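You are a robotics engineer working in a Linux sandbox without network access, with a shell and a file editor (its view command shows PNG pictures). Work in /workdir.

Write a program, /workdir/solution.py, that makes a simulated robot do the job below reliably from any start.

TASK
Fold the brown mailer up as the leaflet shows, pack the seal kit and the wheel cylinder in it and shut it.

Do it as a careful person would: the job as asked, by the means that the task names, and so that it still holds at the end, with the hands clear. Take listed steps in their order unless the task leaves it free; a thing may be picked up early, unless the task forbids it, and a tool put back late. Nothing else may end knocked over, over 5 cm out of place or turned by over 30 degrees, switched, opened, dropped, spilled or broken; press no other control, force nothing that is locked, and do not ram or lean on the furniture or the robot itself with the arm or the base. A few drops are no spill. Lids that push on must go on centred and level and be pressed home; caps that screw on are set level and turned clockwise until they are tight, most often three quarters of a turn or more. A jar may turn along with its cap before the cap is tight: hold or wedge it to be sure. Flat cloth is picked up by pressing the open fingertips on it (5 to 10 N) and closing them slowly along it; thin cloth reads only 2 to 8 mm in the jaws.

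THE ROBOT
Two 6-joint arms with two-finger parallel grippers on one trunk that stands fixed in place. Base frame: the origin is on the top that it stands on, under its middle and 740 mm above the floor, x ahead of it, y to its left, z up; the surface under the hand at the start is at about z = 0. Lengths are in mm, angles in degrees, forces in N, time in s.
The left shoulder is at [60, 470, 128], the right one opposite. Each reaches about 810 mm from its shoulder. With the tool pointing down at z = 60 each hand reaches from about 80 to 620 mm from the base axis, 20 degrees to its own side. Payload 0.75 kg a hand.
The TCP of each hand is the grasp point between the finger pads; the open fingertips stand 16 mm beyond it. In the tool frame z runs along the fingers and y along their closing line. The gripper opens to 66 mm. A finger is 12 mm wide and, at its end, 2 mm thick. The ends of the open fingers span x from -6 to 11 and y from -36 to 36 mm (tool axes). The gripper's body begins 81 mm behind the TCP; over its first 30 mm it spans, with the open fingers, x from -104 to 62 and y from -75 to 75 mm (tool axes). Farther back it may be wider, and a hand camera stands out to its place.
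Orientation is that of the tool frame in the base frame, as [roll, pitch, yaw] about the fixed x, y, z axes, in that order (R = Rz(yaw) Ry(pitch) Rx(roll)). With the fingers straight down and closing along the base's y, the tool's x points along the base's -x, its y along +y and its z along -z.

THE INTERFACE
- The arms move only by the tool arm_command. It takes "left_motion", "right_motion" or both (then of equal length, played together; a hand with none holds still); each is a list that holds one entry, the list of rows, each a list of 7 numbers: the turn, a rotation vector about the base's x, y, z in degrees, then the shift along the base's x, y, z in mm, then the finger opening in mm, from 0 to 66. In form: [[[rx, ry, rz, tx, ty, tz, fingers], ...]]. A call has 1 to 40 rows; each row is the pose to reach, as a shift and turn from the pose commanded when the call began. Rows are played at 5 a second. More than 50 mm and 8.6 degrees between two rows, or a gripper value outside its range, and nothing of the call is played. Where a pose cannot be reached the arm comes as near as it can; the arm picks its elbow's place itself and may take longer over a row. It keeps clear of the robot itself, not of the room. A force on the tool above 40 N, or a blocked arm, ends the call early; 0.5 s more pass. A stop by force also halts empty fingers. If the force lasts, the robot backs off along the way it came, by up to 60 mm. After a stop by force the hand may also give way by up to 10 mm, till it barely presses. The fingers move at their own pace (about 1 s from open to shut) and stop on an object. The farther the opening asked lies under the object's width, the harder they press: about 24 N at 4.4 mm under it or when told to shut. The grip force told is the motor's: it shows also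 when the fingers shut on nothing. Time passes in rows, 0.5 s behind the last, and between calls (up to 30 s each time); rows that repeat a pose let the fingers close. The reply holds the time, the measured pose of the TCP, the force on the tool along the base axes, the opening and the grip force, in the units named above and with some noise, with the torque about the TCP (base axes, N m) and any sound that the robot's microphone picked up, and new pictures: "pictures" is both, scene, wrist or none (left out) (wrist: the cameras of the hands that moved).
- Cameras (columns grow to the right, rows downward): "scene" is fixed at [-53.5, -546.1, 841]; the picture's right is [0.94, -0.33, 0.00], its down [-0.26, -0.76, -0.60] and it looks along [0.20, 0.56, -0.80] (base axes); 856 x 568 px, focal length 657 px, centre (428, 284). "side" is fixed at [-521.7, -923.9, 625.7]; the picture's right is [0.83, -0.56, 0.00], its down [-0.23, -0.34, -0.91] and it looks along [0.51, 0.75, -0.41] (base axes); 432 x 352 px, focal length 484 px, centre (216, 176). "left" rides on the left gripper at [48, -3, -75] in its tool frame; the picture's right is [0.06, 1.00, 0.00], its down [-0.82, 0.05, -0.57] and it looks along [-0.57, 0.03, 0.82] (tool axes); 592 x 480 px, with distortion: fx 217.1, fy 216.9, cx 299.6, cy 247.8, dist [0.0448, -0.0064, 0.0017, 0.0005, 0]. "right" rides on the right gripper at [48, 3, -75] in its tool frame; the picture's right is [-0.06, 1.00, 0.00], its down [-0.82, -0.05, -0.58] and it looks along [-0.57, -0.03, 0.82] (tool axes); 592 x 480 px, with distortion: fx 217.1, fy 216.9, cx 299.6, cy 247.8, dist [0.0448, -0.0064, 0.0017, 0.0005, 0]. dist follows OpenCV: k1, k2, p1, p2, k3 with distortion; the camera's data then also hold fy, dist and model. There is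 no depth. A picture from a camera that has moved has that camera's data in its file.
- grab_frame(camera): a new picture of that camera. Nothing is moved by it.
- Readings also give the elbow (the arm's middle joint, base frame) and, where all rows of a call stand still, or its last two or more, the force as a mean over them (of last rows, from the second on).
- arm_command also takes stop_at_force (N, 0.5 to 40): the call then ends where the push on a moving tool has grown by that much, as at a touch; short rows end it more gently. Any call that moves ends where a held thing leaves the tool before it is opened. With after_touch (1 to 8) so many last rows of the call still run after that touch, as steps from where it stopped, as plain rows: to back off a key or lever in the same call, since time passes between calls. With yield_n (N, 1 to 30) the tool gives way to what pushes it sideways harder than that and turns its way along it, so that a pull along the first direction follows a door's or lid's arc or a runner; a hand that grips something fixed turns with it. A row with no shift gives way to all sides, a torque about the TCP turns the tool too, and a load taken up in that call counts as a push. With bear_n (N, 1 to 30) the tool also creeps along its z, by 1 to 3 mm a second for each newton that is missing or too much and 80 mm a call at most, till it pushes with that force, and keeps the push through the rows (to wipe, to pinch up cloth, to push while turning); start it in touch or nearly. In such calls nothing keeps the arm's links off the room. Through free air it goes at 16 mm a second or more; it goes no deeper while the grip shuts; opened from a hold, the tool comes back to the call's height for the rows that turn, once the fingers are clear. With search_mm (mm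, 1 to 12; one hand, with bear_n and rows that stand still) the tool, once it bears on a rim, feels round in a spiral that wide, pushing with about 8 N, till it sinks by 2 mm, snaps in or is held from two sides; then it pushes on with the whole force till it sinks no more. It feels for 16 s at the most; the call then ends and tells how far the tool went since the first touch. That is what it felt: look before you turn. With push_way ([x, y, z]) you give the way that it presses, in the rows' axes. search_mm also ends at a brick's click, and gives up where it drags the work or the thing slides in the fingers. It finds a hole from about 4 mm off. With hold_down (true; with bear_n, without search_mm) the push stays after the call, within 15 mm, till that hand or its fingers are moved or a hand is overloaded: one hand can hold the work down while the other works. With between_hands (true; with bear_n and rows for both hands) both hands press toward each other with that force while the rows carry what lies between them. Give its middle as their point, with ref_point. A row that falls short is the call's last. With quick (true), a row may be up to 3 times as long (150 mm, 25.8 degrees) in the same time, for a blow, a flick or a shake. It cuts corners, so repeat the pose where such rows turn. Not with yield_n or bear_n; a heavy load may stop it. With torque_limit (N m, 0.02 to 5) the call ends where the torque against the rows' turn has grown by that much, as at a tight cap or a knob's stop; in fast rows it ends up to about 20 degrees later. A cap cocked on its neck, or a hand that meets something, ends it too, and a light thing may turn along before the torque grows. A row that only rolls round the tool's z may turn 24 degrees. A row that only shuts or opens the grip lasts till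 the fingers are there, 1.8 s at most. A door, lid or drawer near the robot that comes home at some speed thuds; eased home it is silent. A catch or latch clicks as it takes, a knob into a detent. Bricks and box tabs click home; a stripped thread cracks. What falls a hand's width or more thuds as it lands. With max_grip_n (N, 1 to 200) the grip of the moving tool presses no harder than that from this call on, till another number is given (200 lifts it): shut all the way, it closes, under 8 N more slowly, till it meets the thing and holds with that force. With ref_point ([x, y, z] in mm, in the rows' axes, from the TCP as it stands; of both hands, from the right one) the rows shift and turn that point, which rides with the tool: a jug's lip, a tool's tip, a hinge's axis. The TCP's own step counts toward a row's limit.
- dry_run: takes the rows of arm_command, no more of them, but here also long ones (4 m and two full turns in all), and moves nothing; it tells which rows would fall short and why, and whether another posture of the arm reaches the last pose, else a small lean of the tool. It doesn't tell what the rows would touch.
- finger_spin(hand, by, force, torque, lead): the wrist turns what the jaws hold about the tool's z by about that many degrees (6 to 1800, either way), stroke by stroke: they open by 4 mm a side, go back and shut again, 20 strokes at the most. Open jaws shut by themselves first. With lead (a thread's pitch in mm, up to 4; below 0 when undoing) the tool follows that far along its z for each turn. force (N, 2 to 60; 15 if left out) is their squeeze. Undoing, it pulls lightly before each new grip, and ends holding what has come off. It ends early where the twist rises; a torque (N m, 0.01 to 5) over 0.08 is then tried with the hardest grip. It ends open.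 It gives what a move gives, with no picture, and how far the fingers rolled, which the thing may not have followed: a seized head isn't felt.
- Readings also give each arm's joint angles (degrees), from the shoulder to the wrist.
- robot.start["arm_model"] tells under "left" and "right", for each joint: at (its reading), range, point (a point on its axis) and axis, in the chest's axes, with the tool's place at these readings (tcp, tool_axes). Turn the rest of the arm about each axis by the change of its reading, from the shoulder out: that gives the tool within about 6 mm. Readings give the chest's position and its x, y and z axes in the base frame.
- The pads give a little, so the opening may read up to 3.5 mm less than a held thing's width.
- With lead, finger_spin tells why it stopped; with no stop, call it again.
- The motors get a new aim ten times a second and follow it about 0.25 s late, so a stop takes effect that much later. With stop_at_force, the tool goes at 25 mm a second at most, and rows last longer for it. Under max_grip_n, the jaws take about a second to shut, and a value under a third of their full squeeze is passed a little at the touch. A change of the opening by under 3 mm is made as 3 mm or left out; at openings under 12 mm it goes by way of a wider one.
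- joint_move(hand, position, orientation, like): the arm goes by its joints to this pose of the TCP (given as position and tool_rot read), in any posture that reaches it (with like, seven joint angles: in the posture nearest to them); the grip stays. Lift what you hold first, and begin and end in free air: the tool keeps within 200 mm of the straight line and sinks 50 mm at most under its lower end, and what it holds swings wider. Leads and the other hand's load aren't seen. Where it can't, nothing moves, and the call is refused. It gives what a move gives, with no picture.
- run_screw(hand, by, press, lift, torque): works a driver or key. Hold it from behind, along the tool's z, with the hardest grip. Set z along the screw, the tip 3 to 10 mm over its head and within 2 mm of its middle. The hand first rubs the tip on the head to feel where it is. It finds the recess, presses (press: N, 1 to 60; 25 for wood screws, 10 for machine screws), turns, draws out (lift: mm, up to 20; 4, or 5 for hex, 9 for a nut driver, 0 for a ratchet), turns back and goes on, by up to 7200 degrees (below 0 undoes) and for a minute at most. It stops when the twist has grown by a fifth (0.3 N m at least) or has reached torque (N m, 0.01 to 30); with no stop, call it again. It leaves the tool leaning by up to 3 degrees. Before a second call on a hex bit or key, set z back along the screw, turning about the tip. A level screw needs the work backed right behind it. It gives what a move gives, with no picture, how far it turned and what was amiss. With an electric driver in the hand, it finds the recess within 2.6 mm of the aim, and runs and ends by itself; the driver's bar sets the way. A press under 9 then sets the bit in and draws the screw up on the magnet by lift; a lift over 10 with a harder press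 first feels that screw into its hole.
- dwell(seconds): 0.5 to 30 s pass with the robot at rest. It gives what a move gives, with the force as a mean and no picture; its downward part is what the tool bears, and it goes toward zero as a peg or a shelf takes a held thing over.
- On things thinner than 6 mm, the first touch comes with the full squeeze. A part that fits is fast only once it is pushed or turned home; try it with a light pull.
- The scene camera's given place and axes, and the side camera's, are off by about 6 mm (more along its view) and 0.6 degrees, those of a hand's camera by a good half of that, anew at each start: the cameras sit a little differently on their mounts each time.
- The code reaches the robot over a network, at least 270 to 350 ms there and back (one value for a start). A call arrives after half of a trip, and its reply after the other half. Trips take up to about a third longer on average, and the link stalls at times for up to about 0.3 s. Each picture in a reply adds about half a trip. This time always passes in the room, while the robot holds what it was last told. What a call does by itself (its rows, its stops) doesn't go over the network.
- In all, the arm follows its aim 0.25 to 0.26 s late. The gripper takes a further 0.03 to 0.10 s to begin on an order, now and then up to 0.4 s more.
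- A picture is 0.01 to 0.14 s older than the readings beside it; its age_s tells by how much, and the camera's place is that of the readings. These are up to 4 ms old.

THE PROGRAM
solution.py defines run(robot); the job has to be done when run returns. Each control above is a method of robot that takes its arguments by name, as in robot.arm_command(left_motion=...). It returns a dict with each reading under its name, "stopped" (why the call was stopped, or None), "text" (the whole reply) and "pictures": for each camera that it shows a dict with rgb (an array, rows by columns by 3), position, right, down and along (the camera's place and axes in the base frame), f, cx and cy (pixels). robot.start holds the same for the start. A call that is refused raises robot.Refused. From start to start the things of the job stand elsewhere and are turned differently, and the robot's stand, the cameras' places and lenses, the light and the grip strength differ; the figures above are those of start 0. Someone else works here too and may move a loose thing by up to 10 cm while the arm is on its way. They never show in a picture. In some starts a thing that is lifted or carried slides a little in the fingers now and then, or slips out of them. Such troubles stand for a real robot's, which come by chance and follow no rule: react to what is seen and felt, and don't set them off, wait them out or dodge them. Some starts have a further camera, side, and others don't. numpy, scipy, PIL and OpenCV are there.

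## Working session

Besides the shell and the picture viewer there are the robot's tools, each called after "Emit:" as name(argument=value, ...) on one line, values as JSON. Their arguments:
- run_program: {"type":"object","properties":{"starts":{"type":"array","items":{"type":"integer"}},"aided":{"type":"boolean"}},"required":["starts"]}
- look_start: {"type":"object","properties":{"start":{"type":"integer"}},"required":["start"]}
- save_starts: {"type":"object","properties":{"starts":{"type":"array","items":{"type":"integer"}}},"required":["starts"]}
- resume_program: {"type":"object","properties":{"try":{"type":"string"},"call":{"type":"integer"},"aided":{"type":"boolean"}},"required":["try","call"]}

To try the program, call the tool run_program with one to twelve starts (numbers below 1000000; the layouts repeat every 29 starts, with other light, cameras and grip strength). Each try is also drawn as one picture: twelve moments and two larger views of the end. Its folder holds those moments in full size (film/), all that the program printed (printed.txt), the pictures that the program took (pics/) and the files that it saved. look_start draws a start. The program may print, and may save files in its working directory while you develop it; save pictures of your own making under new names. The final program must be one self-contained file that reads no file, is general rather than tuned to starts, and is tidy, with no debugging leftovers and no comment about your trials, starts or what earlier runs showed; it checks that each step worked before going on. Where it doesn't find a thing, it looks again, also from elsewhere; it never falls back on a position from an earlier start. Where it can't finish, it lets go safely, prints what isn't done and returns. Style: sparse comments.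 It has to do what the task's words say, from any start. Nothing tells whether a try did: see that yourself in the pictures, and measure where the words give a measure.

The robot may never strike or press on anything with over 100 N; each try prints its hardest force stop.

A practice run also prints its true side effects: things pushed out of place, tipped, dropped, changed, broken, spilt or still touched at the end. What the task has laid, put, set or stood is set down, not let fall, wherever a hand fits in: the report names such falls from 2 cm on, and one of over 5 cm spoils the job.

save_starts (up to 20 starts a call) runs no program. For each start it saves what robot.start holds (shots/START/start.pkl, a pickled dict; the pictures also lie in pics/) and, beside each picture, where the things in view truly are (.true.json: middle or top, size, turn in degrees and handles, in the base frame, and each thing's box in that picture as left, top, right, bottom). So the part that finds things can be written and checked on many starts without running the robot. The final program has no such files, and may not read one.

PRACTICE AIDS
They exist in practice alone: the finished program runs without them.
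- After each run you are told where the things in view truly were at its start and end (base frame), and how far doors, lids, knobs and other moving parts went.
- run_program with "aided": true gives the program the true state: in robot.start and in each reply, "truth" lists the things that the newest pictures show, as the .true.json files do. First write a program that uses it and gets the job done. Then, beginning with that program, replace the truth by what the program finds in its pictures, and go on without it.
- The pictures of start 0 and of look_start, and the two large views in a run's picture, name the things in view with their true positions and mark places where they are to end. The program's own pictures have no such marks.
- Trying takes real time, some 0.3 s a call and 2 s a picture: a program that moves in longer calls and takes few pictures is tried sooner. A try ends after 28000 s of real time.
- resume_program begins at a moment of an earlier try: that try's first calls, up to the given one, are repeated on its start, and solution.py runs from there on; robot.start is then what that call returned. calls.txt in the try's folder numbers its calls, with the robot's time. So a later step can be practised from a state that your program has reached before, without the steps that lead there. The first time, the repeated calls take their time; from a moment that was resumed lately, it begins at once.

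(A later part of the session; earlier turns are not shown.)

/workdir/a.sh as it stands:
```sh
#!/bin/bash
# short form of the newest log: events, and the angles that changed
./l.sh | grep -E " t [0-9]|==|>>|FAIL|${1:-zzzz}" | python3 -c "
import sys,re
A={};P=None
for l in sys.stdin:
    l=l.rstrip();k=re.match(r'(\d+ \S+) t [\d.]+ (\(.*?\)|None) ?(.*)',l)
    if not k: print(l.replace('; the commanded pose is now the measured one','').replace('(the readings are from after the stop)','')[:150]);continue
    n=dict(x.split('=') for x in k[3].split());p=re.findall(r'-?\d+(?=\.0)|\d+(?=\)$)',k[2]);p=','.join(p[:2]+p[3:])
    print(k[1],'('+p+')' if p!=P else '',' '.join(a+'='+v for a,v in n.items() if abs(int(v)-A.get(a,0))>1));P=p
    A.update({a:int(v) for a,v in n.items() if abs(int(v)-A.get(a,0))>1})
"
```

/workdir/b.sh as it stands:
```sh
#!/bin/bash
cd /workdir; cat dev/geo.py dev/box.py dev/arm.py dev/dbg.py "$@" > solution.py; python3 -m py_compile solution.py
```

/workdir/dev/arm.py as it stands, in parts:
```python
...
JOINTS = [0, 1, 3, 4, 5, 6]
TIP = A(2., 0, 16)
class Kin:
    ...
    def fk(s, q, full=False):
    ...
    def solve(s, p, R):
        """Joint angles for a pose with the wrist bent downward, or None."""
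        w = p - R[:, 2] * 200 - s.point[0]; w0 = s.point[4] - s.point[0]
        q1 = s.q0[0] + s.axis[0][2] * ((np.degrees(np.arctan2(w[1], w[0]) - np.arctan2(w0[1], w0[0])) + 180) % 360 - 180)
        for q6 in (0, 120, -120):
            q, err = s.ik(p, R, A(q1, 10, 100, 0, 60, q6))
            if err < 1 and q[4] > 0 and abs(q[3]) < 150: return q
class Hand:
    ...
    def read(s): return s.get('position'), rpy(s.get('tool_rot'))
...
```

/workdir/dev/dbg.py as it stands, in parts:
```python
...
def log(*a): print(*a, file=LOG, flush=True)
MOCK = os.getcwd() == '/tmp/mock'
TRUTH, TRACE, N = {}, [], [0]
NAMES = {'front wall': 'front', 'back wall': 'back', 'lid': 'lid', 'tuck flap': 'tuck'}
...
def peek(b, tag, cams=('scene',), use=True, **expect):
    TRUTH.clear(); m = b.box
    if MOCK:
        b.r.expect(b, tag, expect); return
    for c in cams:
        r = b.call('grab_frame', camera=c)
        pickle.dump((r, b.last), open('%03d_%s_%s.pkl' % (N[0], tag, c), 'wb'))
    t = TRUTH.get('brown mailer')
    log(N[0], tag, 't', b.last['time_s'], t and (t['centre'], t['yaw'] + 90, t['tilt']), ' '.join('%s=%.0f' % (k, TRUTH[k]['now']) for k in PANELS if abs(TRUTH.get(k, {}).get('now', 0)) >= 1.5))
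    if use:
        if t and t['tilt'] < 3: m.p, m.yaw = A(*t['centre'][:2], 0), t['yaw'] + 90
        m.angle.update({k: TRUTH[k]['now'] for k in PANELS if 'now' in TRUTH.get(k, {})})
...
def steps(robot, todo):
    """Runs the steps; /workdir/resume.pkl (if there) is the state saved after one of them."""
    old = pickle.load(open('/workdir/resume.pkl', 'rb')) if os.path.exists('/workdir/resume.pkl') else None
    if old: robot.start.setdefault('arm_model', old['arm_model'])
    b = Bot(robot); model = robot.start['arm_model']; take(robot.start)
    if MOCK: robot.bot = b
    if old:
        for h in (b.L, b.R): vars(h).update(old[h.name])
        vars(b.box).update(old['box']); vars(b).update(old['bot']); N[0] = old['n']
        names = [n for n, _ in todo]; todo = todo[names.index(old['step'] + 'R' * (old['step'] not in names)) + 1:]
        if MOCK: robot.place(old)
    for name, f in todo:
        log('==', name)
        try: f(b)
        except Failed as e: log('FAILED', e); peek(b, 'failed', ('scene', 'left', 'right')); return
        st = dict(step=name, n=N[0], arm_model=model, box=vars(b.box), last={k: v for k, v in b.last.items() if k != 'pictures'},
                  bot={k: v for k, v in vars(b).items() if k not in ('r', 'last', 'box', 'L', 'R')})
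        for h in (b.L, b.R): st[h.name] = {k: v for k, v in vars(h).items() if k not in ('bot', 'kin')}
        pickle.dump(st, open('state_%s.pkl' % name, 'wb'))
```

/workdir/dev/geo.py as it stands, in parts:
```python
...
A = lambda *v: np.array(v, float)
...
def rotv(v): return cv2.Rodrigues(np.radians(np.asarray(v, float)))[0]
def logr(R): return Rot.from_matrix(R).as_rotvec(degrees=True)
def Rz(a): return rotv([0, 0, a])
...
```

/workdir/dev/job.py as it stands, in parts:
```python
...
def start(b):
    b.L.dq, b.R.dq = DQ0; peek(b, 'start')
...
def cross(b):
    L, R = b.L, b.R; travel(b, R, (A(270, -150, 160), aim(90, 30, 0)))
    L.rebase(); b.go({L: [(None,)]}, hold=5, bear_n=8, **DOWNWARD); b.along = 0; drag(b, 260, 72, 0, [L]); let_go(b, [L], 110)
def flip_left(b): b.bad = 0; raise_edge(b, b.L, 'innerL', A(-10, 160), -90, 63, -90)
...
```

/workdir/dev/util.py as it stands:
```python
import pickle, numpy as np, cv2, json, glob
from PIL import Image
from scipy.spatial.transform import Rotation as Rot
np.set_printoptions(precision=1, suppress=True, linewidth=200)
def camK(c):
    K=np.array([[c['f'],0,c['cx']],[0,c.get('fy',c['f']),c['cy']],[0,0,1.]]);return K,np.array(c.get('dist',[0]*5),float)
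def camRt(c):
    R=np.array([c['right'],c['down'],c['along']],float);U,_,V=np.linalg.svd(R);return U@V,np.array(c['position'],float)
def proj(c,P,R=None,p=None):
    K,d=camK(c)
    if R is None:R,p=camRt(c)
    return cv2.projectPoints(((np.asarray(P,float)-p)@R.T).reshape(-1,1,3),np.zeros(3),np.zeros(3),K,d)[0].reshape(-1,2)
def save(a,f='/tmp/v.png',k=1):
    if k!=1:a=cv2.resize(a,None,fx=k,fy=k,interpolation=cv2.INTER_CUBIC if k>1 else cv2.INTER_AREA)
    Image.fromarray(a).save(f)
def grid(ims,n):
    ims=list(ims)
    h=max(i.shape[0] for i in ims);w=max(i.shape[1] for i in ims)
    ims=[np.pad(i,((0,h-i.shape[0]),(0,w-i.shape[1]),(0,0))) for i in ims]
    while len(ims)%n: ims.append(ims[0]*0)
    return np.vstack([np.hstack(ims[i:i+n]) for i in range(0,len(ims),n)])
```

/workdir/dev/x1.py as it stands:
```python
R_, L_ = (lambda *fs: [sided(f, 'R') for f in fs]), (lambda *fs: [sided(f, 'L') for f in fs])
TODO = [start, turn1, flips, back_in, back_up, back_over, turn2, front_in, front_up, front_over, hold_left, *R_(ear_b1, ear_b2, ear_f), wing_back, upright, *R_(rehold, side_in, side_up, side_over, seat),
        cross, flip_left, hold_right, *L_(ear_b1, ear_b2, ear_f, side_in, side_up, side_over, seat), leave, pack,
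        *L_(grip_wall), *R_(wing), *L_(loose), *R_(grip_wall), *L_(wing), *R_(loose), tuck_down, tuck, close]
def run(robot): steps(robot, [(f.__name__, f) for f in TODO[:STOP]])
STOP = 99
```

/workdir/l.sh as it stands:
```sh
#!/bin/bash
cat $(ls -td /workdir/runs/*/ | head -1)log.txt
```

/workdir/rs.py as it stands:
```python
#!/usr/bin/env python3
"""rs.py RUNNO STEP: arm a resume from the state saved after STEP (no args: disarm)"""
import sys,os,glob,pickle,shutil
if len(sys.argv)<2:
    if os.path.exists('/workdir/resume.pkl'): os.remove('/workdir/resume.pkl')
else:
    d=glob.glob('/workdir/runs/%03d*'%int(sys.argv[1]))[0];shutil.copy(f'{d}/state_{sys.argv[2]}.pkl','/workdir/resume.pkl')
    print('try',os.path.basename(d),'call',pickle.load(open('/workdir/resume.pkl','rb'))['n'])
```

View /tmp/v.png

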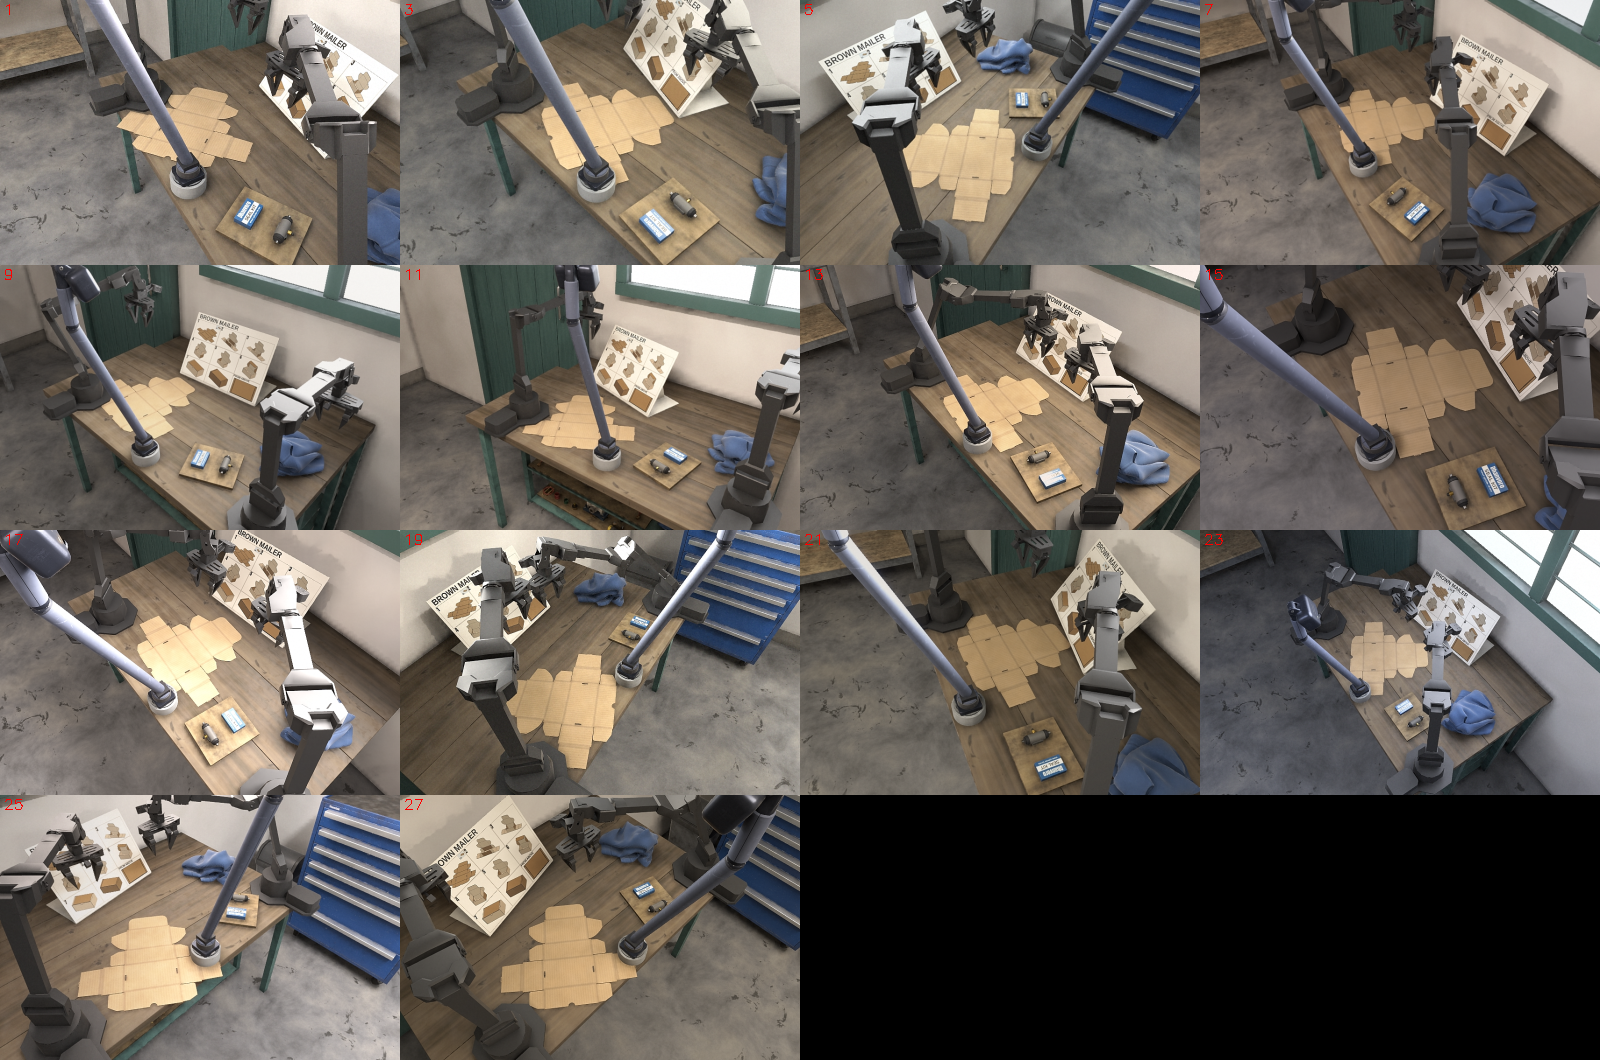

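```bash
cd /workdir; cat dev/old/cal2.py dev/old/cal3.py; cat dev/old/e2.py | head -40; ls runs | head -8; ls runs/00[2-4]*/ | head -60; python3 - <<'E'
import pickle
st=pickle.load(open('/workdir/shots/3/start.pkl','rb'))
print({k:(v if k!='rgb' else v.shape) for k,v in st['pictures']['left'].items()});print([k for k in st]);print(st['text'][:1500])
E
```

```text
import sys; sys.path.insert(0,'dev')
from util import pickle,glob,save,grid
from geo import *
np.set_printoptions(precision=2,suppress=True,linewidth=200)
out=pickle.load(open('dev/cal1.pkl','rb'))
BX={'004_start0':((159,145),11),'004_start18':((162,111),-3),'004_start21':((164,188),0)}
# linearised joint refinement of segment offsets (2 per segment: offset, slope) with per-view pose eliminated
segs=sorted(set(OUT_I));ns=len(segs);S=np.zeros((len(OUT_P),2*ns))
for j,i in enumerate(segs):
    a,b=A(*HALF[i]),A(*HALF[i+1]);m=OUT_I==i
    t=((np.c_[OUT_P[m,0],abs(OUT_P[m,1])]-a)@(b-a))/((b-a)@(b-a));S[m,2*j]=1-t;S[m,2*j+1]=t
H=np.zeros((2*ns+1,2*ns+1));g=np.zeros(2*ns+1)
for (run,h,i),(Rw,pw,inf,last,_,_) in out.items():
    if inf['good']<90: continue
    c,yaw=BX[run];B=Rz(yaw);R=B.T@Rw;p=B.T@(pw-A(*c,0))
    cam=Cam(pickle.load(open(f'runs/{run}/{h}{i:02d}.pkl','rb'))[0]['pictures'][h])
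    ok=inf['ok'];n=inf['n'][ok];P=OUT_P[ok];res=inf['res']
    f=lambda x,dP=0:(cam.proj(P+dP,rotv(x[3:])@R,p+x[:3])*n).sum(1)
    f0=f(np.zeros(6));J=np.array([(f(np.eye(6)[k]*.01)-f0)/.01 for k in range(6)]).T
    Js=np.c_[((f(np.zeros(6),OUT_N[ok]*.01)-f0)/.01)[:,None]*S[ok],np.ones(len(P))]
    w=1/(1+(res/.7)**2);Q=np.diag(w)-(w[:,None]*J)@np.linalg.solve(J.T@(w[:,None]*J),J.T*w)
    H+=Js.T@Q@Js;g-=Js.T@Q@res
x=np.linalg.solve(H+np.eye(len(g))*3,g)
print('px bias',x[-1])
for j,i in enumerate(segs): print(HALF[i],HALF[i+1],x[2*j:2*j+2])
import sys; sys.path.insert(0,'dev')
from util import pickle,glob,save,grid
from geo import *
np.set_printoptions(precision=1,suppress=True,linewidth=200)
out=pickle.load(open('dev/cal1.pkl','rb'))
J6=[0,1,3,4,5,6]
def fk(m,q):
    R=np.eye(3);t=np.zeros(3);ax=[];pt=[]
    for k,j in enumerate(J6):
        a=R@unit(m['axis'][j]);p=R@A(*m['point'][j])+t;ax.append(a);pt.append(p+A(0,0,128))
        Q=rotv(a*(q[k]-m['at'][j]));R=Q@R;t=Q@(t-p)+p
    return R@A(*m['tcp'])+t+A(0,0,128),R@np.array(m['tool_axes']).T,np.array(ax),np.array(pt)
for run in ('004_start0','004_start18','004_start21'):
    st=pickle.load(open(f'shots/{run[9:]}/start.pkl','rb'))
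    for h in ('left','right'):
        m=st['arm_model'][h];print(run,h);qp=None
        for i in range(16):
            Rw,pw,inf,last,Rc,pc=out[run,h,i]
            q=np.array(last[h+'_joint angles'])[J6];p,R,ax,pt=fk(m,q)
            tcp=A(*last[h+'_position']);E=Rw@Rc.T;t2=pw+E@(tcp-pc)
            J=np.r_[np.cross(ax,tcp-pt).T*np.pi/180,ax.T]
            dq=np.linalg.solve(J,np.r_[t2-tcp,logr(E)])
            if qp is not None and inf['good']>100 and run!='004_start18':print(i,'fkerr',p-tcp,'dtcp',t2-tcp,'dq',dq,'dir',np.round(q-qp).astype(int))
            qp=q
def aim(yaw, tilt, roll=0):
    return Rz(yaw) @ rotv([0, -tilt, 0]) @ Rz(roll) @ DOWN
def run(robot):
    b = Bot(robot)
    c, B = b.box(); print(c, B)
    rng = np.random.default_rng(1)
    home = {'left': (A(250, 330, 230), aim(-45, 0)), 'right': (A(250, -300, 230), aim(45, 0))}
    b.go(left=[home['left']], right=[home['right']])
    for h in ('left', 'right'):
        s = 1 if h == 'left' else -1
        for i in range(16):
            yaw = -s * 60 + rng.uniform(-10, 20) * s; tilt = rng.uniform(-15, 30); roll = rng.uniform(-80, 80)
            R = aim(yaw, tilt, roll)
            z = rng.uniform(70, 150)
            ax = R @ A(-.57, 0, .82); ax = unit(ax + A(0, 0, -1.3))
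            tgt = c + B @ A(rng.uniform(20, 100), rng.uniform(-50, 50), 0)
            p = tgt + ax * (z + 75) / ax[2] - R @ A(48, 0, -75)
            p[0] = min(max(p[0], 170), 320); p[2] = z
            b.go(**{h: [(p, R)]}, hold=1, speed=40); b.show('p%d' % i, [h]); b.look(h, '%s%02d' % (h, i))
        b.go(**{h: [home[h]]})
003_start21
004_start0
004_start18
004_start21
005_start0
006_start0
007_start0
008_start9
runs/003_start21/:
a0.pkl
a1.pkl
a2.pkl
a3.pkl
a4.pkl
a5.pkl
calls.txt
f0.pkl
f0l.pkl
f1.pkl
f2.pkl
film
film.png
pics
printed.txt
solution.py

runs/004_start0/:
calls.txt
film
film.png
left00.pkl
left01.pkl
left02.pkl
left03.pkl
left04.pkl
left05.pkl
left06.pkl
left07.pkl
left08.pkl
left09.pkl
left10.pkl
left11.pkl
left12.pkl
left13.pkl
left14.pkl
left15.pkl
pics
printed.txt
right00.pkl
right01.pkl
right02.pkl
right03.pkl
right04.pkl
right05.pkl
right06.pkl
right07.pkl
right08.pkl
right09.pkl
right10.pkl
right11.pkl
right12.pkl
right13.pkl
right14.pkl
right15.pkl
solution.py

runs/004_start18/:
calls.txt
{'position': array([237.3, 207.7, 364.2]), 'right': array([-0.061 ,  0.998 ,  0.0114]), 'down': array([0.8214, 0.0438, 0.5687]), 'along': array([ 0.5671,  0.044 , -0.8224]), 'f': 217.1, 'cx': 299.6, 'cy': 247.8, 'fy': 216.9, 'dist': array([ 0.0448, -0.0064,  0.0017,  0.0005,  0.    ]), 'model': 'radial', 'age_s': 0.044, 'rgb': (480, 592, 3)}
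['stopped', 'text', 'time_s', 'left_position', 'left_tool_rot', 'left_force', 'left_torque', 'left_gripper_width', 'left_gripper_force', 'left_joint angles', 'left_elbow', 'right_position', 'right_tool_rot', 'right_force', 'right_torque', 'right_gripper_width', 'right_gripper_force', 'right_joint angles', 'right_elbow', 'chest position', 'chest axes', 'pictures', 'arm_model']
time_s: 0.0
left_position: [283.8, 212.4, 289.1]
left_tool_rot: [179.4, -0.4, 180.0]
left_force: [-0.2, 0.0, 0.1]
left_torque: [-0.06, 0.02, 0.01]
left_gripper_width: 65.9
left_gripper_force: 0.0
left_joint angles: [49.0, -1.9, 0.0, 80.5, -0.1, 102.1, 49.0]
left_elbow: [93.0, 432.0, 429.9]
right_position: [352.0, -40.0, 206.4]
right_tool_rot: [-179.4, -0.4, -179.9]
right_force: [-1.7, -2.1, -0.3]
right_torque: [0.02, -0.02, 0.0]
right_gripper_width: 65.9
right_gripper_force: 0.0
right_joint angles: [55.8, 38.4, 0.0, 36.1, 0.0, 106.2, 55.7]
right_elbow: [190.9, -277.0, 325.9]
chest position: [0.3, -0.0, 128.0]
chest axes: [[1.0, 0.0004, 0.0], [-0.0004, 1.0, 0.0], [0.0, 0.0, 1.0]]
```

```bash
cd /workdir; ls dev/*.pkl; PYTHONPATH=dev python3 dev/old/cal3.py | sed 's/fkerr.*dtcp/dtcp/' | head -64; python3 - <<'E'
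import sys;sys.path.insert(0,'/workdir/dev')
from util import *
ims=[]
for run,f in (('004_start0','left03'),('004_start18','left05'),('004_start21','right04')):
    ims.append(pickle.load(open(f'runs/{run}/{f}.pkl','rb'))[0]['pictures'][f[:-2]]['rgb'])
save(grid(ims,3),k=.85)
E
```

```text
dev/cal1.pklTraceback (most recent call last):
  File "/workdir/dev/old/cal3.py", line 2, in <module>
    from util import pickle,glob,save,grid
  File "/workdir/dev/util.py", line 1, in <module>
    import pickle, numpy as np, cv2, json, glob
ModuleNotFoundError: No module named 'cv2'
```

View /tmp/v.png

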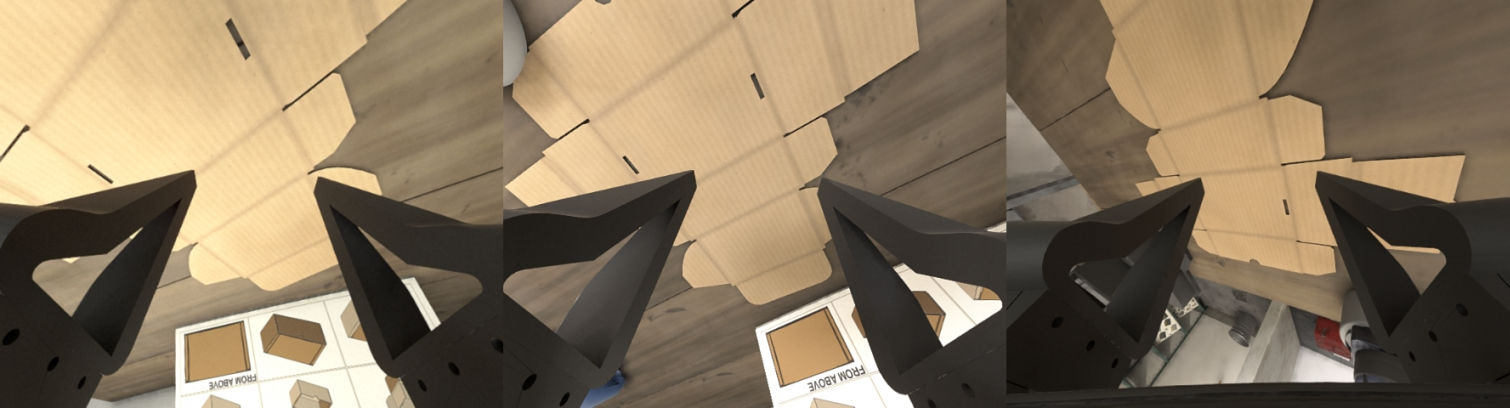

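```bash
cd /workdir; cat > dev/cal4.py <<'E'
import sys; sys.path.insert(0,'/workdir/dev')
from util import pickle,glob
for f in('geo','box','arm'): exec(open(f'/workdir/dev/{f}.py').read())
np.set_printoptions(precision=2,suppress=True,linewidth=200)
out=pickle.load(open('dev/cal1.pkl','rb'))
BX={'004_start0':((159,145),11),'004_start18':((162,111),-3),'004_start21':((164,188),0)}
for run in BX:
    st=pickle.load(open(f'shots/{run[9:]}/start.pkl','rb'));D=[]
    for h in ('left','right'):
        kin=Kin(st['arm_model'][h],A(0,0,128));qp=None
        for i in range(16):
            Rw,pw,inf,last,Rc,pc=out[run,h,i];q=A(*last[h+'_joint angles'])[JOINTS];p,R,J,pt=kin.fk(q,True);J3=J[:3]
            q=q+J3.T@np.linalg.solve(J3@J3.T+np.eye(3)*.3,A(*last[h+'_position'])-p);p,R,J,pt=kin.fk(q,True)
            tau=-(J[:3].T@A(0,0,-1.))/1.0;ax=J[3:].T;c=p-R[:,2]*110+R[:,0]*-10;g=np.array([np.cross(c-pt[j],A(0,0,-1))@ax[j] for j in range(6)])/100
            if inf['good']>90 and qp is not None: D.append(dict(h=h,kin=kin,q=q,Rw=Rw,pw=pw,Rm=R.T@Rc,pm=R.T@(pc-p),H=inf['H'],dir=np.sign(q-qp),g=g))
            qp=q
    for model in('dq','dq+dir','dq+g','dq+sg','dq+g+sg'):
        def f(x,full=False):
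            r=[];T=[]
            for d in D:
                y=x[3:].reshape(2,-1)[int(d['h']=='right')];dq=y[:6]+y[12:18]*d['dir']*('dir' in model)+y[18:24]*d['g']*('+g' in model)+y[24:30]*np.tanh(d['g']*20)*('sg' in model)
                p,R=d['kin'].fk(d['q']+dq);Rc,pc=R@rotv(y[9:12])@d['Rm'],p+R@(d['pm']+y[6:9]);c=A(*BX[run][0],0)
                Rw,pw=Rz(x[2])@d['Rw'],Rz(x[2])@(d['pw']-c)+c+A(*x[:2],0);tip=p+R@TIP
                e=pw+Rw@Rc.T@(tip-pc)-tip;r+=[e/1.,logr(Rw@Rc.T)/.3];T.append(np.r_[e,logr(Rw@Rc.T)])
            Y=x[3:].reshape(2,-1)
            return np.array(T) if full else np.r_[np.concatenate(r),(Y/np.r_[[3]*6,[3]*3,[.4]*3,[1]*18]).ravel(),x[:3]/20]
        s=least_squares(f,np.zeros(63),loss='soft_l1');T=f(s.x,True);Y=s.x[3:].reshape(2,-1)
        print(run,model,len(D),'rms',np.sqrt((T**2).mean(0)),'blank',s.x[:3])
        if model in('dq','dq+g+sg'):
            for y in Y: print('     ',y[:6],y[6:9],y[9:12],*([y[18:24],y[24:]] if model!='dq' else []))
E
time python3 dev/cal4.py
```

```text
004_start0 dq 28 rms [0.2  0.25 0.3  0.08 0.06 0.05] blank [ 0.52  0.67 -0.68]
      [ 1.3   0.34 -0.28 -2.58 -0.92 -1.65] [ 0.48 -1.5  -0.82] [-0.53  0.02  0.05]
      [-0.22  0.1   0.3  -0.24  0.21 -3.59] [-0.56  0.12 -1.09] [ 0.24  0.04 -0.05]
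004_start0 dq+dir 28 rms [0.18 0.21 0.29 0.06 0.06 0.05] blank [ 1.24  0.21 -0.67]
004_start0 dq+g 28 rms [0.2  0.24 0.28 0.06 0.06 0.05] blank [ 0.99  0.75 -0.67]
004_start0 dq+sg 28 rms [0.2  0.22 0.3  0.08 0.07 0.05] blank [ 0.58  0.59 -0.67]
004_start0 dq+g+sg 28 rms [0.2  0.24 0.28 0.06 0.06 0.05] blank [ 1.01  0.73 -0.67]
      [ 1.26  0.3  -0.61 -2.6  -0.87 -1.68] [ 0.38 -1.39 -0.48] [-0.53  0.03  0.05] [ 0.    0.    0.12 -0.13  0.09  0.  ] [ 0.    0.03 -0.07  0.02  0.02  0.02]
      [-0.25  0.28 -0.26 -0.26  0.15 -3.66] [-0.47  0.07 -1.29] [ 0.19  0.06 -0.04] [-0.   -0.02  0.15 -0.21  0.09 -0.01] [-0.    0.03 -0.03 -0.01  0.02 -0.08]
004_start18 dq 29 rms [0.53 0.29 0.46 0.08 0.18 0.1 ] blank [ 1.91 -0.97  0.68]
      [-1.53 -0.43  0.65  2.9   0.2  -1.03] [-0.71  0.96  1.12] [ 0.13 -0.    0.01]
      [-0.01 -0.04  0.17  0.43 -0.6   0.06] [ 0.35 -1.62  6.79] [0.39 0.1  0.02]
004_start18 dq+dir 29 rms [0.51 0.29 0.46 0.08 0.17 0.1 ] blank [ 1.79 -1.08  0.69]
004_start18 dq+g 29 rms [0.53 0.29 0.42 0.07 0.18 0.1 ] blank [ 1.3  -0.56  0.67]
004_start18 dq+sg 29 rms [0.51 0.28 0.46 0.07 0.18 0.1 ] blank [ 1.86 -0.88  0.67]
004_start18 dq+g+sg 29 rms [0.51 0.29 0.43 0.07 0.18 0.1 ] blank [ 1.34 -0.58  0.67]
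      [-1.49 -0.86  0.61  2.91  0.16 -1.  ] [-0.59  0.91  1.22] [0.12 0.02 0.  ] [-0.    0.1   0.04  0.1   0.12  0.  ] [ 0.   -0.09  0.07 -0.04 -0.05  0.07]
      [ 0.06  0.01  0.06  0.41 -0.56  0.12] [ 0.24 -1.63  6.47] [0.39 0.11 0.02] [ 0.    0.    0.02 -0.04 -0.14 -0.  ] [ 0.    0.    0.01  0.02 -0.03 -0.09]
004_start21 dq 28 rms [0.31 0.46 0.31 0.04 0.05 0.05] blank [ 1.79 -0.03 -0.28]
      [ 0.96  0.07 -0.1  -1.28 -1.26  2.17] [4.88 2.07 0.29] [ 0.17 -0.16 -0.06]
      [ 0.69  0.46 -0.83 -2.93  0.84  2.8 ] [ 3.1   1.66 -5.32] [-0.15  0.05  0.02]
004_start21 dq+dir 28 rms [0.3  0.45 0.31 0.04 0.05 0.05] blank [ 2.   -0.05 -0.27]
004_start21 dq+g 28 rms [0.3  0.4  0.23 0.04 0.05 0.05] blank [ 2.36  0.38 -0.25]
004_start21 dq+sg 28 rms [0.3  0.46 0.31 0.04 0.05 0.04] blank [ 1.78 -0.02 -0.28]
004_start21 dq+g+sg 28 rms [0.29 0.39 0.23 0.04 0.05 0.05] blank [ 2.32  0.47 -0.25]
      [ 0.85  0.24 -0.04 -1.27 -1.36  2.09] [ 4.99  2.19 -0.15] [ 0.18 -0.12 -0.06] [ 0.   -0.06  0.    0.   -0.14  0.  ] [-0.    0.03 -0.   -0.06  0.01  0.06]
      [ 0.64  1.18 -0.73 -2.88  0.76  2.79] [ 2.99  1.44 -6.14] [-0.13  0.06  0.02] [ 0.   -0.11 -0.08 -0.04  0.22  0.01] [-0.    0.12 -0.08  0.01  0.03  0.19]
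real	1m52.536s
user	2m16.027s
sys	0m0.076s
```

```bash
cd /workdir
python3 - <<'E'
s=open('dev/dbg.py').read()
s=s.replace("    for c in cams:\n","    for c in ('scene', 'left', 'right') if use and not tag.startswith('roll') else cams:\n")
s=s.replace("pickle.dump((r, b.last), open(","pickle.dump((r, dict(b.last, expect=expect, step=STEP[0])), open(").replace("TRUTH, TRACE, N = {}, [], [0]","TRUTH, TRACE, N, STEP = {}, [], [0], ['']").replace("log('==', name)","log('==', name); STEP[0] = name")
open('dev/dbg.py','w').write(s)
s=open('dev/x1.py').read()
s=s.replace("hold_left, *R_(ear_b1, ear_b2, ear_f), wing_back, upright","hold_left, wing_back, *R_(ear_b1, ear_b2, ear_f), upright")
open('dev/x1.py','w').write(s)
E
./rs.py; ./b.sh dev/job.py dev/x1.py;  OWN=1 ./mock.py 0 2>&1 | sed 's/[lr]box:-[0-9](finger.[a-zA-Z]*)//' | cut -c1-200 | grep -E "hh|way|fix|room|FAIL|cam|rail|block|ok|wp"
```

```text
pressed rwp:12(/)
flip lfix:19(finger/polefoot)
up lway:1(tip/tuck)
down lbox:2(cam/lid)
deep20 hh:23(rail/block)
free hh:23(rail/block)
ready lfix:9(block/pole)
free hh:25(rail/block)
held lway:1(block/tuck) lbox:7(rail/front)
moved lbox:7(rail/front)
held lbox:7(rail/front)
bent lbox:7(rail/front)
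free lbox:7(rail/front)
ready lbox:7(rail/front)
ear lbox:7(rail/front)
free lbox:7(rail/front)
ready rwp:8(/) lbox:7(rail/front)
over hh:7(cam/rail) lbox:7(rail/front) rbox:5(block/fearR)
free hh:11(cam/rail) lbox:7(rail/front)
ready rway:10(tip/innerR) rwp:8(/) lbox:7(rail/front)
ear rwp:8(/) lbox:7(rail/front) 
free rwp:9(/) lbox:7(rail/front)
nudge lbox:6(rail/front) 
free lbox:7(rail/front)
nudge lbox:7(rail/front) 
free lbox:7(rail/front)
push rway:7(tip/innerR) rbox:1(finger/innerR)
ready lbox:6(cam/innerL)
over hh:17(rail/cam)
free hh:18(rail/cam)
FAIL ValueError('unreachable left [167.1 210.5  21.8]') [('<lambda>', 549, 'g = lambda b: f(b, Side(b, end)); g.__name__ = f.__name__ + end; return g'), ('ear_f', 498, "def ear_f(b, s): sweep(b, s, 'f
```

```bash
cd /workdir; OWN=1 Q=1 ./mock.py 0 2>&1 | tail -8 | cut -c1-330; python3 - <<'E'
import pickle,numpy as np
st=pickle.load(open('/workdir/shots/0/start.pkl','rb'));print(st['arm_model']['left']['range'])
E
grep -n "moved\|let t\|held" runs/070*/log.txt runs/071*/log.txt | cut -c1-120 | head
```

```text
ear [ 138.   31. -156.] [ 14.  63. 116.] 
free [  95.   37. -126.] [ 14.  63. 116.] 
ready [-54.  31. -51.] [ 14.  63. 116.] 
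over [-48.  38. -51.] [ 14.  63. 116.] hh:17(rail/cam)
free [-48.  40. -48.] [ 14.  63. 116.] hh:18(rail/cam)
FAIL ValueError('unreachable left [167.1 210.5  21.8]') [('<lambda>', 549, 'g = lambda b: f(b, Side(b, end)); g.__name__ = f.__name__ + end; return g'), ('ear_f', 498, "def ear_f(b, s): sweep(b, s, 'fear', -1, blend(s, 90, 150, (78, 50, -8), (91, 48, -8)), [("), ('sweep', 485, 'p, Q, _ = at(-68, 45, 17, 60); travel(b, h, (p + s.
left [  -7.  -43.   62.  -56.    9. -157.] [ 95.  39. 169. 138. 106. 143.] maxstep [ 7.  8.  8. 12.  8. 15.]
right [  42.  -10.   34.  -55.   18. -120.] [ 76.  49. 125. 116.  87. 121.] maxstep [ 3.  7. 10. 15.  5. 12.]
[[-175.0, 175.0], [-104.0, 70.0], [0.0, 0.0], [2.0, 178.0], [-175.0, 175.0], [-105.0, 126.0], [-175.0, 175.0]]
runs/071_start0/log.txt:10:324 let t 554.6 ([265.0, 56.0, 2.0], 0.0, 0) front=90 back=90 tuck=15 fearL=-32 bearL=-35 inn
runs/071_start0/log.txt:13:331 held t 573.7 ([268.0, 60.0, 2.0], -1.0, 0) front=90 back=90 lid=-8 tuck=15 fearL=-32 bear
```

```bash
cd /workdir; sed -i 's/drag(b, 260, 72, 0, \[L\])/drag(b, 262, 62, 0, [L])/' dev/job.py; ./b.sh dev/job.py dev/x1.py;  OWN=1 ./mock.py 0 2>&1 | tail -3 | cut -c1-200
```

```text
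FAIL ValueError('unreachable left [169.1 200.5  21.8]') [('<lambda>', 549, 'g = lambda b: f(b, Side(b, end)); g.__name__ = f.__name__ + end; return g'), ('ear_f', 498, "def ear_f(b, s): sweep(b, s, 'f
left [  -7.  -42.   62.  -56.    8. -157.] [ 95.  39. 167. 139. 106. 143.] maxstep [ 7.  8.  8. 14.  8. 15.]
right [  42.  -10.   34.  -55.   18. -120.] [ 76.  49. 125. 116.  87. 120.] maxstep [ 3.  7. 10. 15.  5. 12.]
```

Emit:
run_program(starts=[0], aided=true)

```text
start 0: the program crashed; ended at 155 s after 101 calls; force stops 0; side effects: parcel left inner is still touched; picture: runs/075_start0/film.png
truly, at the start (base frame, mm): brown mailer middle [159.0, 145.0, 2.0], turned -79.0 degrees; seal kit middle [77.0, -302.0, 20.0], turned 164.0 degrees; brown mailer inside top [163.0, 146.0, 3.0], turned -79.0 degrees; wheel cylinder middle [104.0, -210.0, 25.0], turned 164.0 degrees; brown mailer right lid wing middle [341.0, 77.0, 2.0], turned to 0.0 degrees (shut 90.0, open 0.0); brown mailer right back ear middle [260.0, 55.0, 2.0], turned to 0.0 degrees (shut 90.0, open 0.0); brown mailer lid middle [322.0, 176.0, 2.0], turned to -0.0 degrees (shut 90.0, open 0.0); brown mailer tuck flap middle [399.0, 191.0, 2.0], turned to -0.0 degrees (shut 90.0, open 0.0); brown mailer back wall middle [241.0, 161.0, 2.0], turned to -0.0 degrees (shut 90.0, open 0.0); blue shorts middle [345.0, -374.0, 33.0], its own corners (two of the hem, then the upper outer ends) [[337.0, -426.0, 1.0], [454.0, -421.0, 1.0], [468.0, -313.0, 3.0], [319.0, -286.0, 3.0]], the middle of its top edge [424.0, -358.0, 1.0], 18% lying open; box leaflet middle [577.0, 127.0, 133.0], turned -96.0 degrees; brown mailer right outer wall middle [182.0, 26.0, 2.0], turned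 to -0.0 degrees (shut 90.0, open 0.0); brown mailer right wall top middle [188.0, -9.0, 2.0], turned to -0.0 degrees (shut 90.0, open 0.0); brown mailer right inner wall middle [195.0, -43.0, 2.0], turned to -0.0 degrees (shut 90.0, open 0.0); brown mailer left lid wing middle [303.0, 275.0, 2.0], turned to 0.0 degrees (shut 90.0, open 0.0); brown mailer left back ear middle [220.0, 266.0, 2.0], turned to 0.0 degrees (shut 90.0, open 0.0)
truly, at the end (base frame, mm): brown mailer middle [290.0, 346.0, 2.0], turned -15.0 degrees; seal kit middle [77.0, -302.0, 20.0], turned 164.0 degrees; brown mailer inside top [292.0, 350.0, 3.0], turned -15.0 degrees; wheel cylinder middle [104.0, -210.0, 25.0], turned 164.0 degrees; brown mailer tuck flap middle [355.0, 581.0, 10.0], turned to 14.7 degrees (shut 90.0, open 0.0); brown mailer lid middle [335.0, 507.0, 2.0], turned to 0.4 degrees (shut 90.0, open 0.0); brown mailer right lid wing middle [432.0, 480.0, 2.0], turned to 1.4 degrees (shut 90.0, open 0.0); brown mailer left lid wing middle [237.0, 533.0, 2.0], turned to 0.3 degrees (shut 90.0, open 0.0); brown mailer back wall middle [313.0, 427.0, 2.0], turned to -0.3 degrees (shut 90.0, open 0.0); brown mailer right back ear middle [416.0, 397.0, 2.0], turned to 1.3 degrees (shut 90.0, open 0.0); brown mailer left back ear middle [209.0, 454.0, 2.0], turned to 0.3 degrees (shut 90.0, open 0.0); blue shorts middle [345.0, -374.0, 33.0], its own corners (two of the hem, then the upper outer ends) [[337.0, -426.0, 1.0], [454.0, -421.0, 1.0], [468.0, -313.0, 3.0], [319.0, -286.0, 3.0]], the middle of its top edge [424.0, -358.0, 1.0], 18% lying open; goods board middle [90.0, -259.0, 6.0], turned 164.0 degrees; brown mailer right outer wall middle [407.0, 314.0, 3.0],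 turned to 2.4 degrees (shut 90.0, open 0.0); brown mailer left outer wall middle [187.0, 374.0, 29.0], turned to 54.4 degrees (shut 90.0, open 0.0); brown mailer right wall top middle [442.0, 305.0, 4.0], turned to 1.7 degrees (shut 90.0, open 0.0)
truly, parts that move: brown mailer right lid wing turns from 90 (shut) to 0 (open) degrees: 0 at the start, 0 to 1.4 on the way, 1.4 at the end; brown mailer right back ear turns from 90 (shut) to 0 (open) degrees: 0 at the start, 0 to 9.1 on the way, 1.3 at the end; brown mailer lid turns from 90 (shut) to 0 (open) degrees: -0 at the start, -0.1 to 0.9 on the way, 0.4 at the end; brown mailer tuck flap turns from 90 (shut) to 0 (open) degrees: -0 at the start, -0 to 37.6 on the way, 14.7 at the end; brown mailer back wall turns from 90 (shut) to 0 (open) degrees: -0 at the start, -0.6 to 2 on the way, -0.3 at the end; brown mailer right outer wall turns from 90 (shut) to 0 (open) degrees: -0 at the start, -0.1 to 10.2 on the way, 2.4 at the end; brown mailer right wall top turns from 90 (shut) to 0 (open) degrees: -0 at the start, -1.3 to 2.2 on the way, 1.7 at the end; brown mailer right inner wall turns from 90 (shut) to 0 (open) degrees: -0 at the start, -0 to 36.3 on the way, 15.1 at the end
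Traceback (most recent call last):
  File "solution.py", line 634, in run
    def run(robot): steps(robot, [(f.__name__, f) for f in TODO[:STOP]])
                    ~~~~~^^^^^^^^^^^^^^^^^^^^^^^^^^^^^^^^^^^^^^^^^^^^^^^
  File "solution.py", line 296, in steps
    try: f(b)
         ~^^^
  File "solution.py", line 428, in back_in
    def back_in(b): hold_outer(b, -8); scoop(b, b.L, 'tuck', (274.2, -22), 180, 90)
                    ~~~~~~~~~~^^^^^^^
  File "solution.py", line 427, in hold_outer
    travel(b, R, (m.at(u, -155, 70), Q)); hold(b, {R: (m.at(u, -141, 3), Q)}, 18); peek(b, 'held')
    ~~~~~~^^^^^^^^^^^^^^^^^^^^^^^^^^^^^^
  File "solution.py", line 415, in travel
    for p, R in poses: b.go({h: h.swing(p, R, grip, off)}, off=off, hold=0)
                                ~~~~~~~^^^^^^^^^^^^^^^^^
  File "solution.py", line 200, in swing
    if q1 is None: raise ValueError('unreachable %s %s' % (s.name, p))
                   ^^^^^^^^^^^^^^^^^^^^^^^^^^^^^^^^^^^^^^^^^^^^^^^^^^^
ValueError: unreachable right [437.6 298.2  70. ]
```

```bash
cd /workdir; ./a.sh "got" | grep -vE "^[0-9]+ [a-z0-9]+ *$" | awk '{printf "%s | ", $0} END {print ""}' | sed 's/| == /\n/g' | cut -c1-420
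```

```text
== start | 3 start (159,145,11,0)  
turn1 | 15 moved (142,160,47,0)  | 19 moved (147,165,53,0)  | 25 shifted (147,164,53,0)  
flips | 42 flip (145,159,53,0) topR=2 innerR=36 | 47 let (144,159,53,0) innerR=13 | 62 flip (149,159,54,0) front=37 | 67 let (135,144,52,29) front=14 | 68 >> the left upper arm leant on something, up to 13 N | 71 before (284,363,74,15) front=12 outerL=10 topL=2 outerR=3 innerR=16 | 85 let (287,357,74,1) outerL=55 | 96 flip (292,348,75,1) tuck=38 | 101 let (290,346,75,0) tuck=15 
back_in | 
```

```bash
cd /workdir; ./l.sh | sed -n '/^47 let/,/^71 before/p' | cut -c1-190; ./v.py w=380 n=4 62_flip 65_let 66_let 71_before; ls -l --time-style=full-iso runs/075*/*.pkl | awk '{print $7,$9}' | cut -c1-8,19- | sed 's/runs.075_start0.//' | head -30 | tr '\n' ' '; head -5 runs/075*/calls.txt | cut -c1-200
```

```text
47 let t 62.7 ([144.0, 159.0, 2.0], 53.0, 0) innerR=13
51 before t 68.2 ([144.0, 159.0, 2.0], 53.0, 0) innerR=13
  touch l z 1.3 give 0.52 pen 4.8 F [-0.6  2.2 13.3]
    touch out [-119.2  -38.     1.6] in [-55.1 -38.4   9.3] tilt 1.8 F [ 1.  2. 13.] w 64.5 0.1
    set out [-118.5  -38.3    2.7] in [-53.5 -38.3   4.7] tilt 1.8 F [-11.  -9.  -2.] w 65.1 0.1
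    down out [-119.8  -40.     3.9] in [-53.9 -39.6   4.2] tilt 1.8 F [-1.  2. 18.] w 65.9 1.5
    level out [-119.9  -39.8    1.4] in [-54.1 -39.7   4. ] tilt 3.3 F [ 9. 11. 21.] w 65.9 1.2
    nip out [-118.1  -40.1    1.2] in [-55.  -40.2   4. ] tilt 3.3 F [ 8.  9. 24.] w 63.2 11.5
    flip out [-104.4  -39.6   39.7] in [-52.5 -39.5   3.6] tilt 3.3 F [-11.  -2.  15.] w 63.2 11.5
62 flip t 88.1 ([149.0, 159.0, 2.0], 54.0, 0) front=37 innerR=13
67 let t 92.6 ([135.0, 144.0, 61.0], 52.0, 29) front=14 innerR=13
68 >> the left upper arm leant on something, up to 13 N
71 before t 98.1 ([284.0, 363.0, 39.0], 74.0, 15) front=12 outerL=10 topL=2 outerR=3 topR=2 innerR=16
15:56:39 001_start_scene.pkl 15:56:40 002_start_left.pkl 15:56:41 003_start_right.pkl 15:56:56 009_pressed_scene.pkl 15:56:57 010_pressed_left.pkl 15:56:59 011_pressed_right.pkl 15:57:11 013_moved_scene.pkl 15:57:12 014_moved_left.pkl 15:57:14 015_moved_right.pkl 15:57:18 017_moved_scene.pkl 15:57:20 018_moved_left.pkl 15:57:21 019_moved_right.pkl 15:57:26 023_shifted_scene.pkl 15:57:27 024_shifted_left.pkl 15:57:28 025_shifted_right.pkl 15:57:34 028_before_scene.pkl 15:57:35 029_before_left.pkl 15:57:35 030_before_right.pkl 15:58:01 042_flip_left.pkl 15:58:05 045_let_scene.pkl 15:58:07 046_let_left.pkl 15:58:08 047_let_right.pkl 15:58:13 049_before_scene.pkl 15:58:14 050_before_left.pkl 15:58:15 051_before_right.pkl 15:58:36 062_flip_left.pkl 15:58:41 065_let_scene.pkl 15:58:42 066_let_left.pkl 15:58:44 067_let_right.pkl 15:58:50 069_before_scene.pkl 1 0.2 s grab_frame
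2 0.7 s grab_frame
3 1.2 s grab_frame
4 6.5 s arm_command
5 8.8 s arm_command
```

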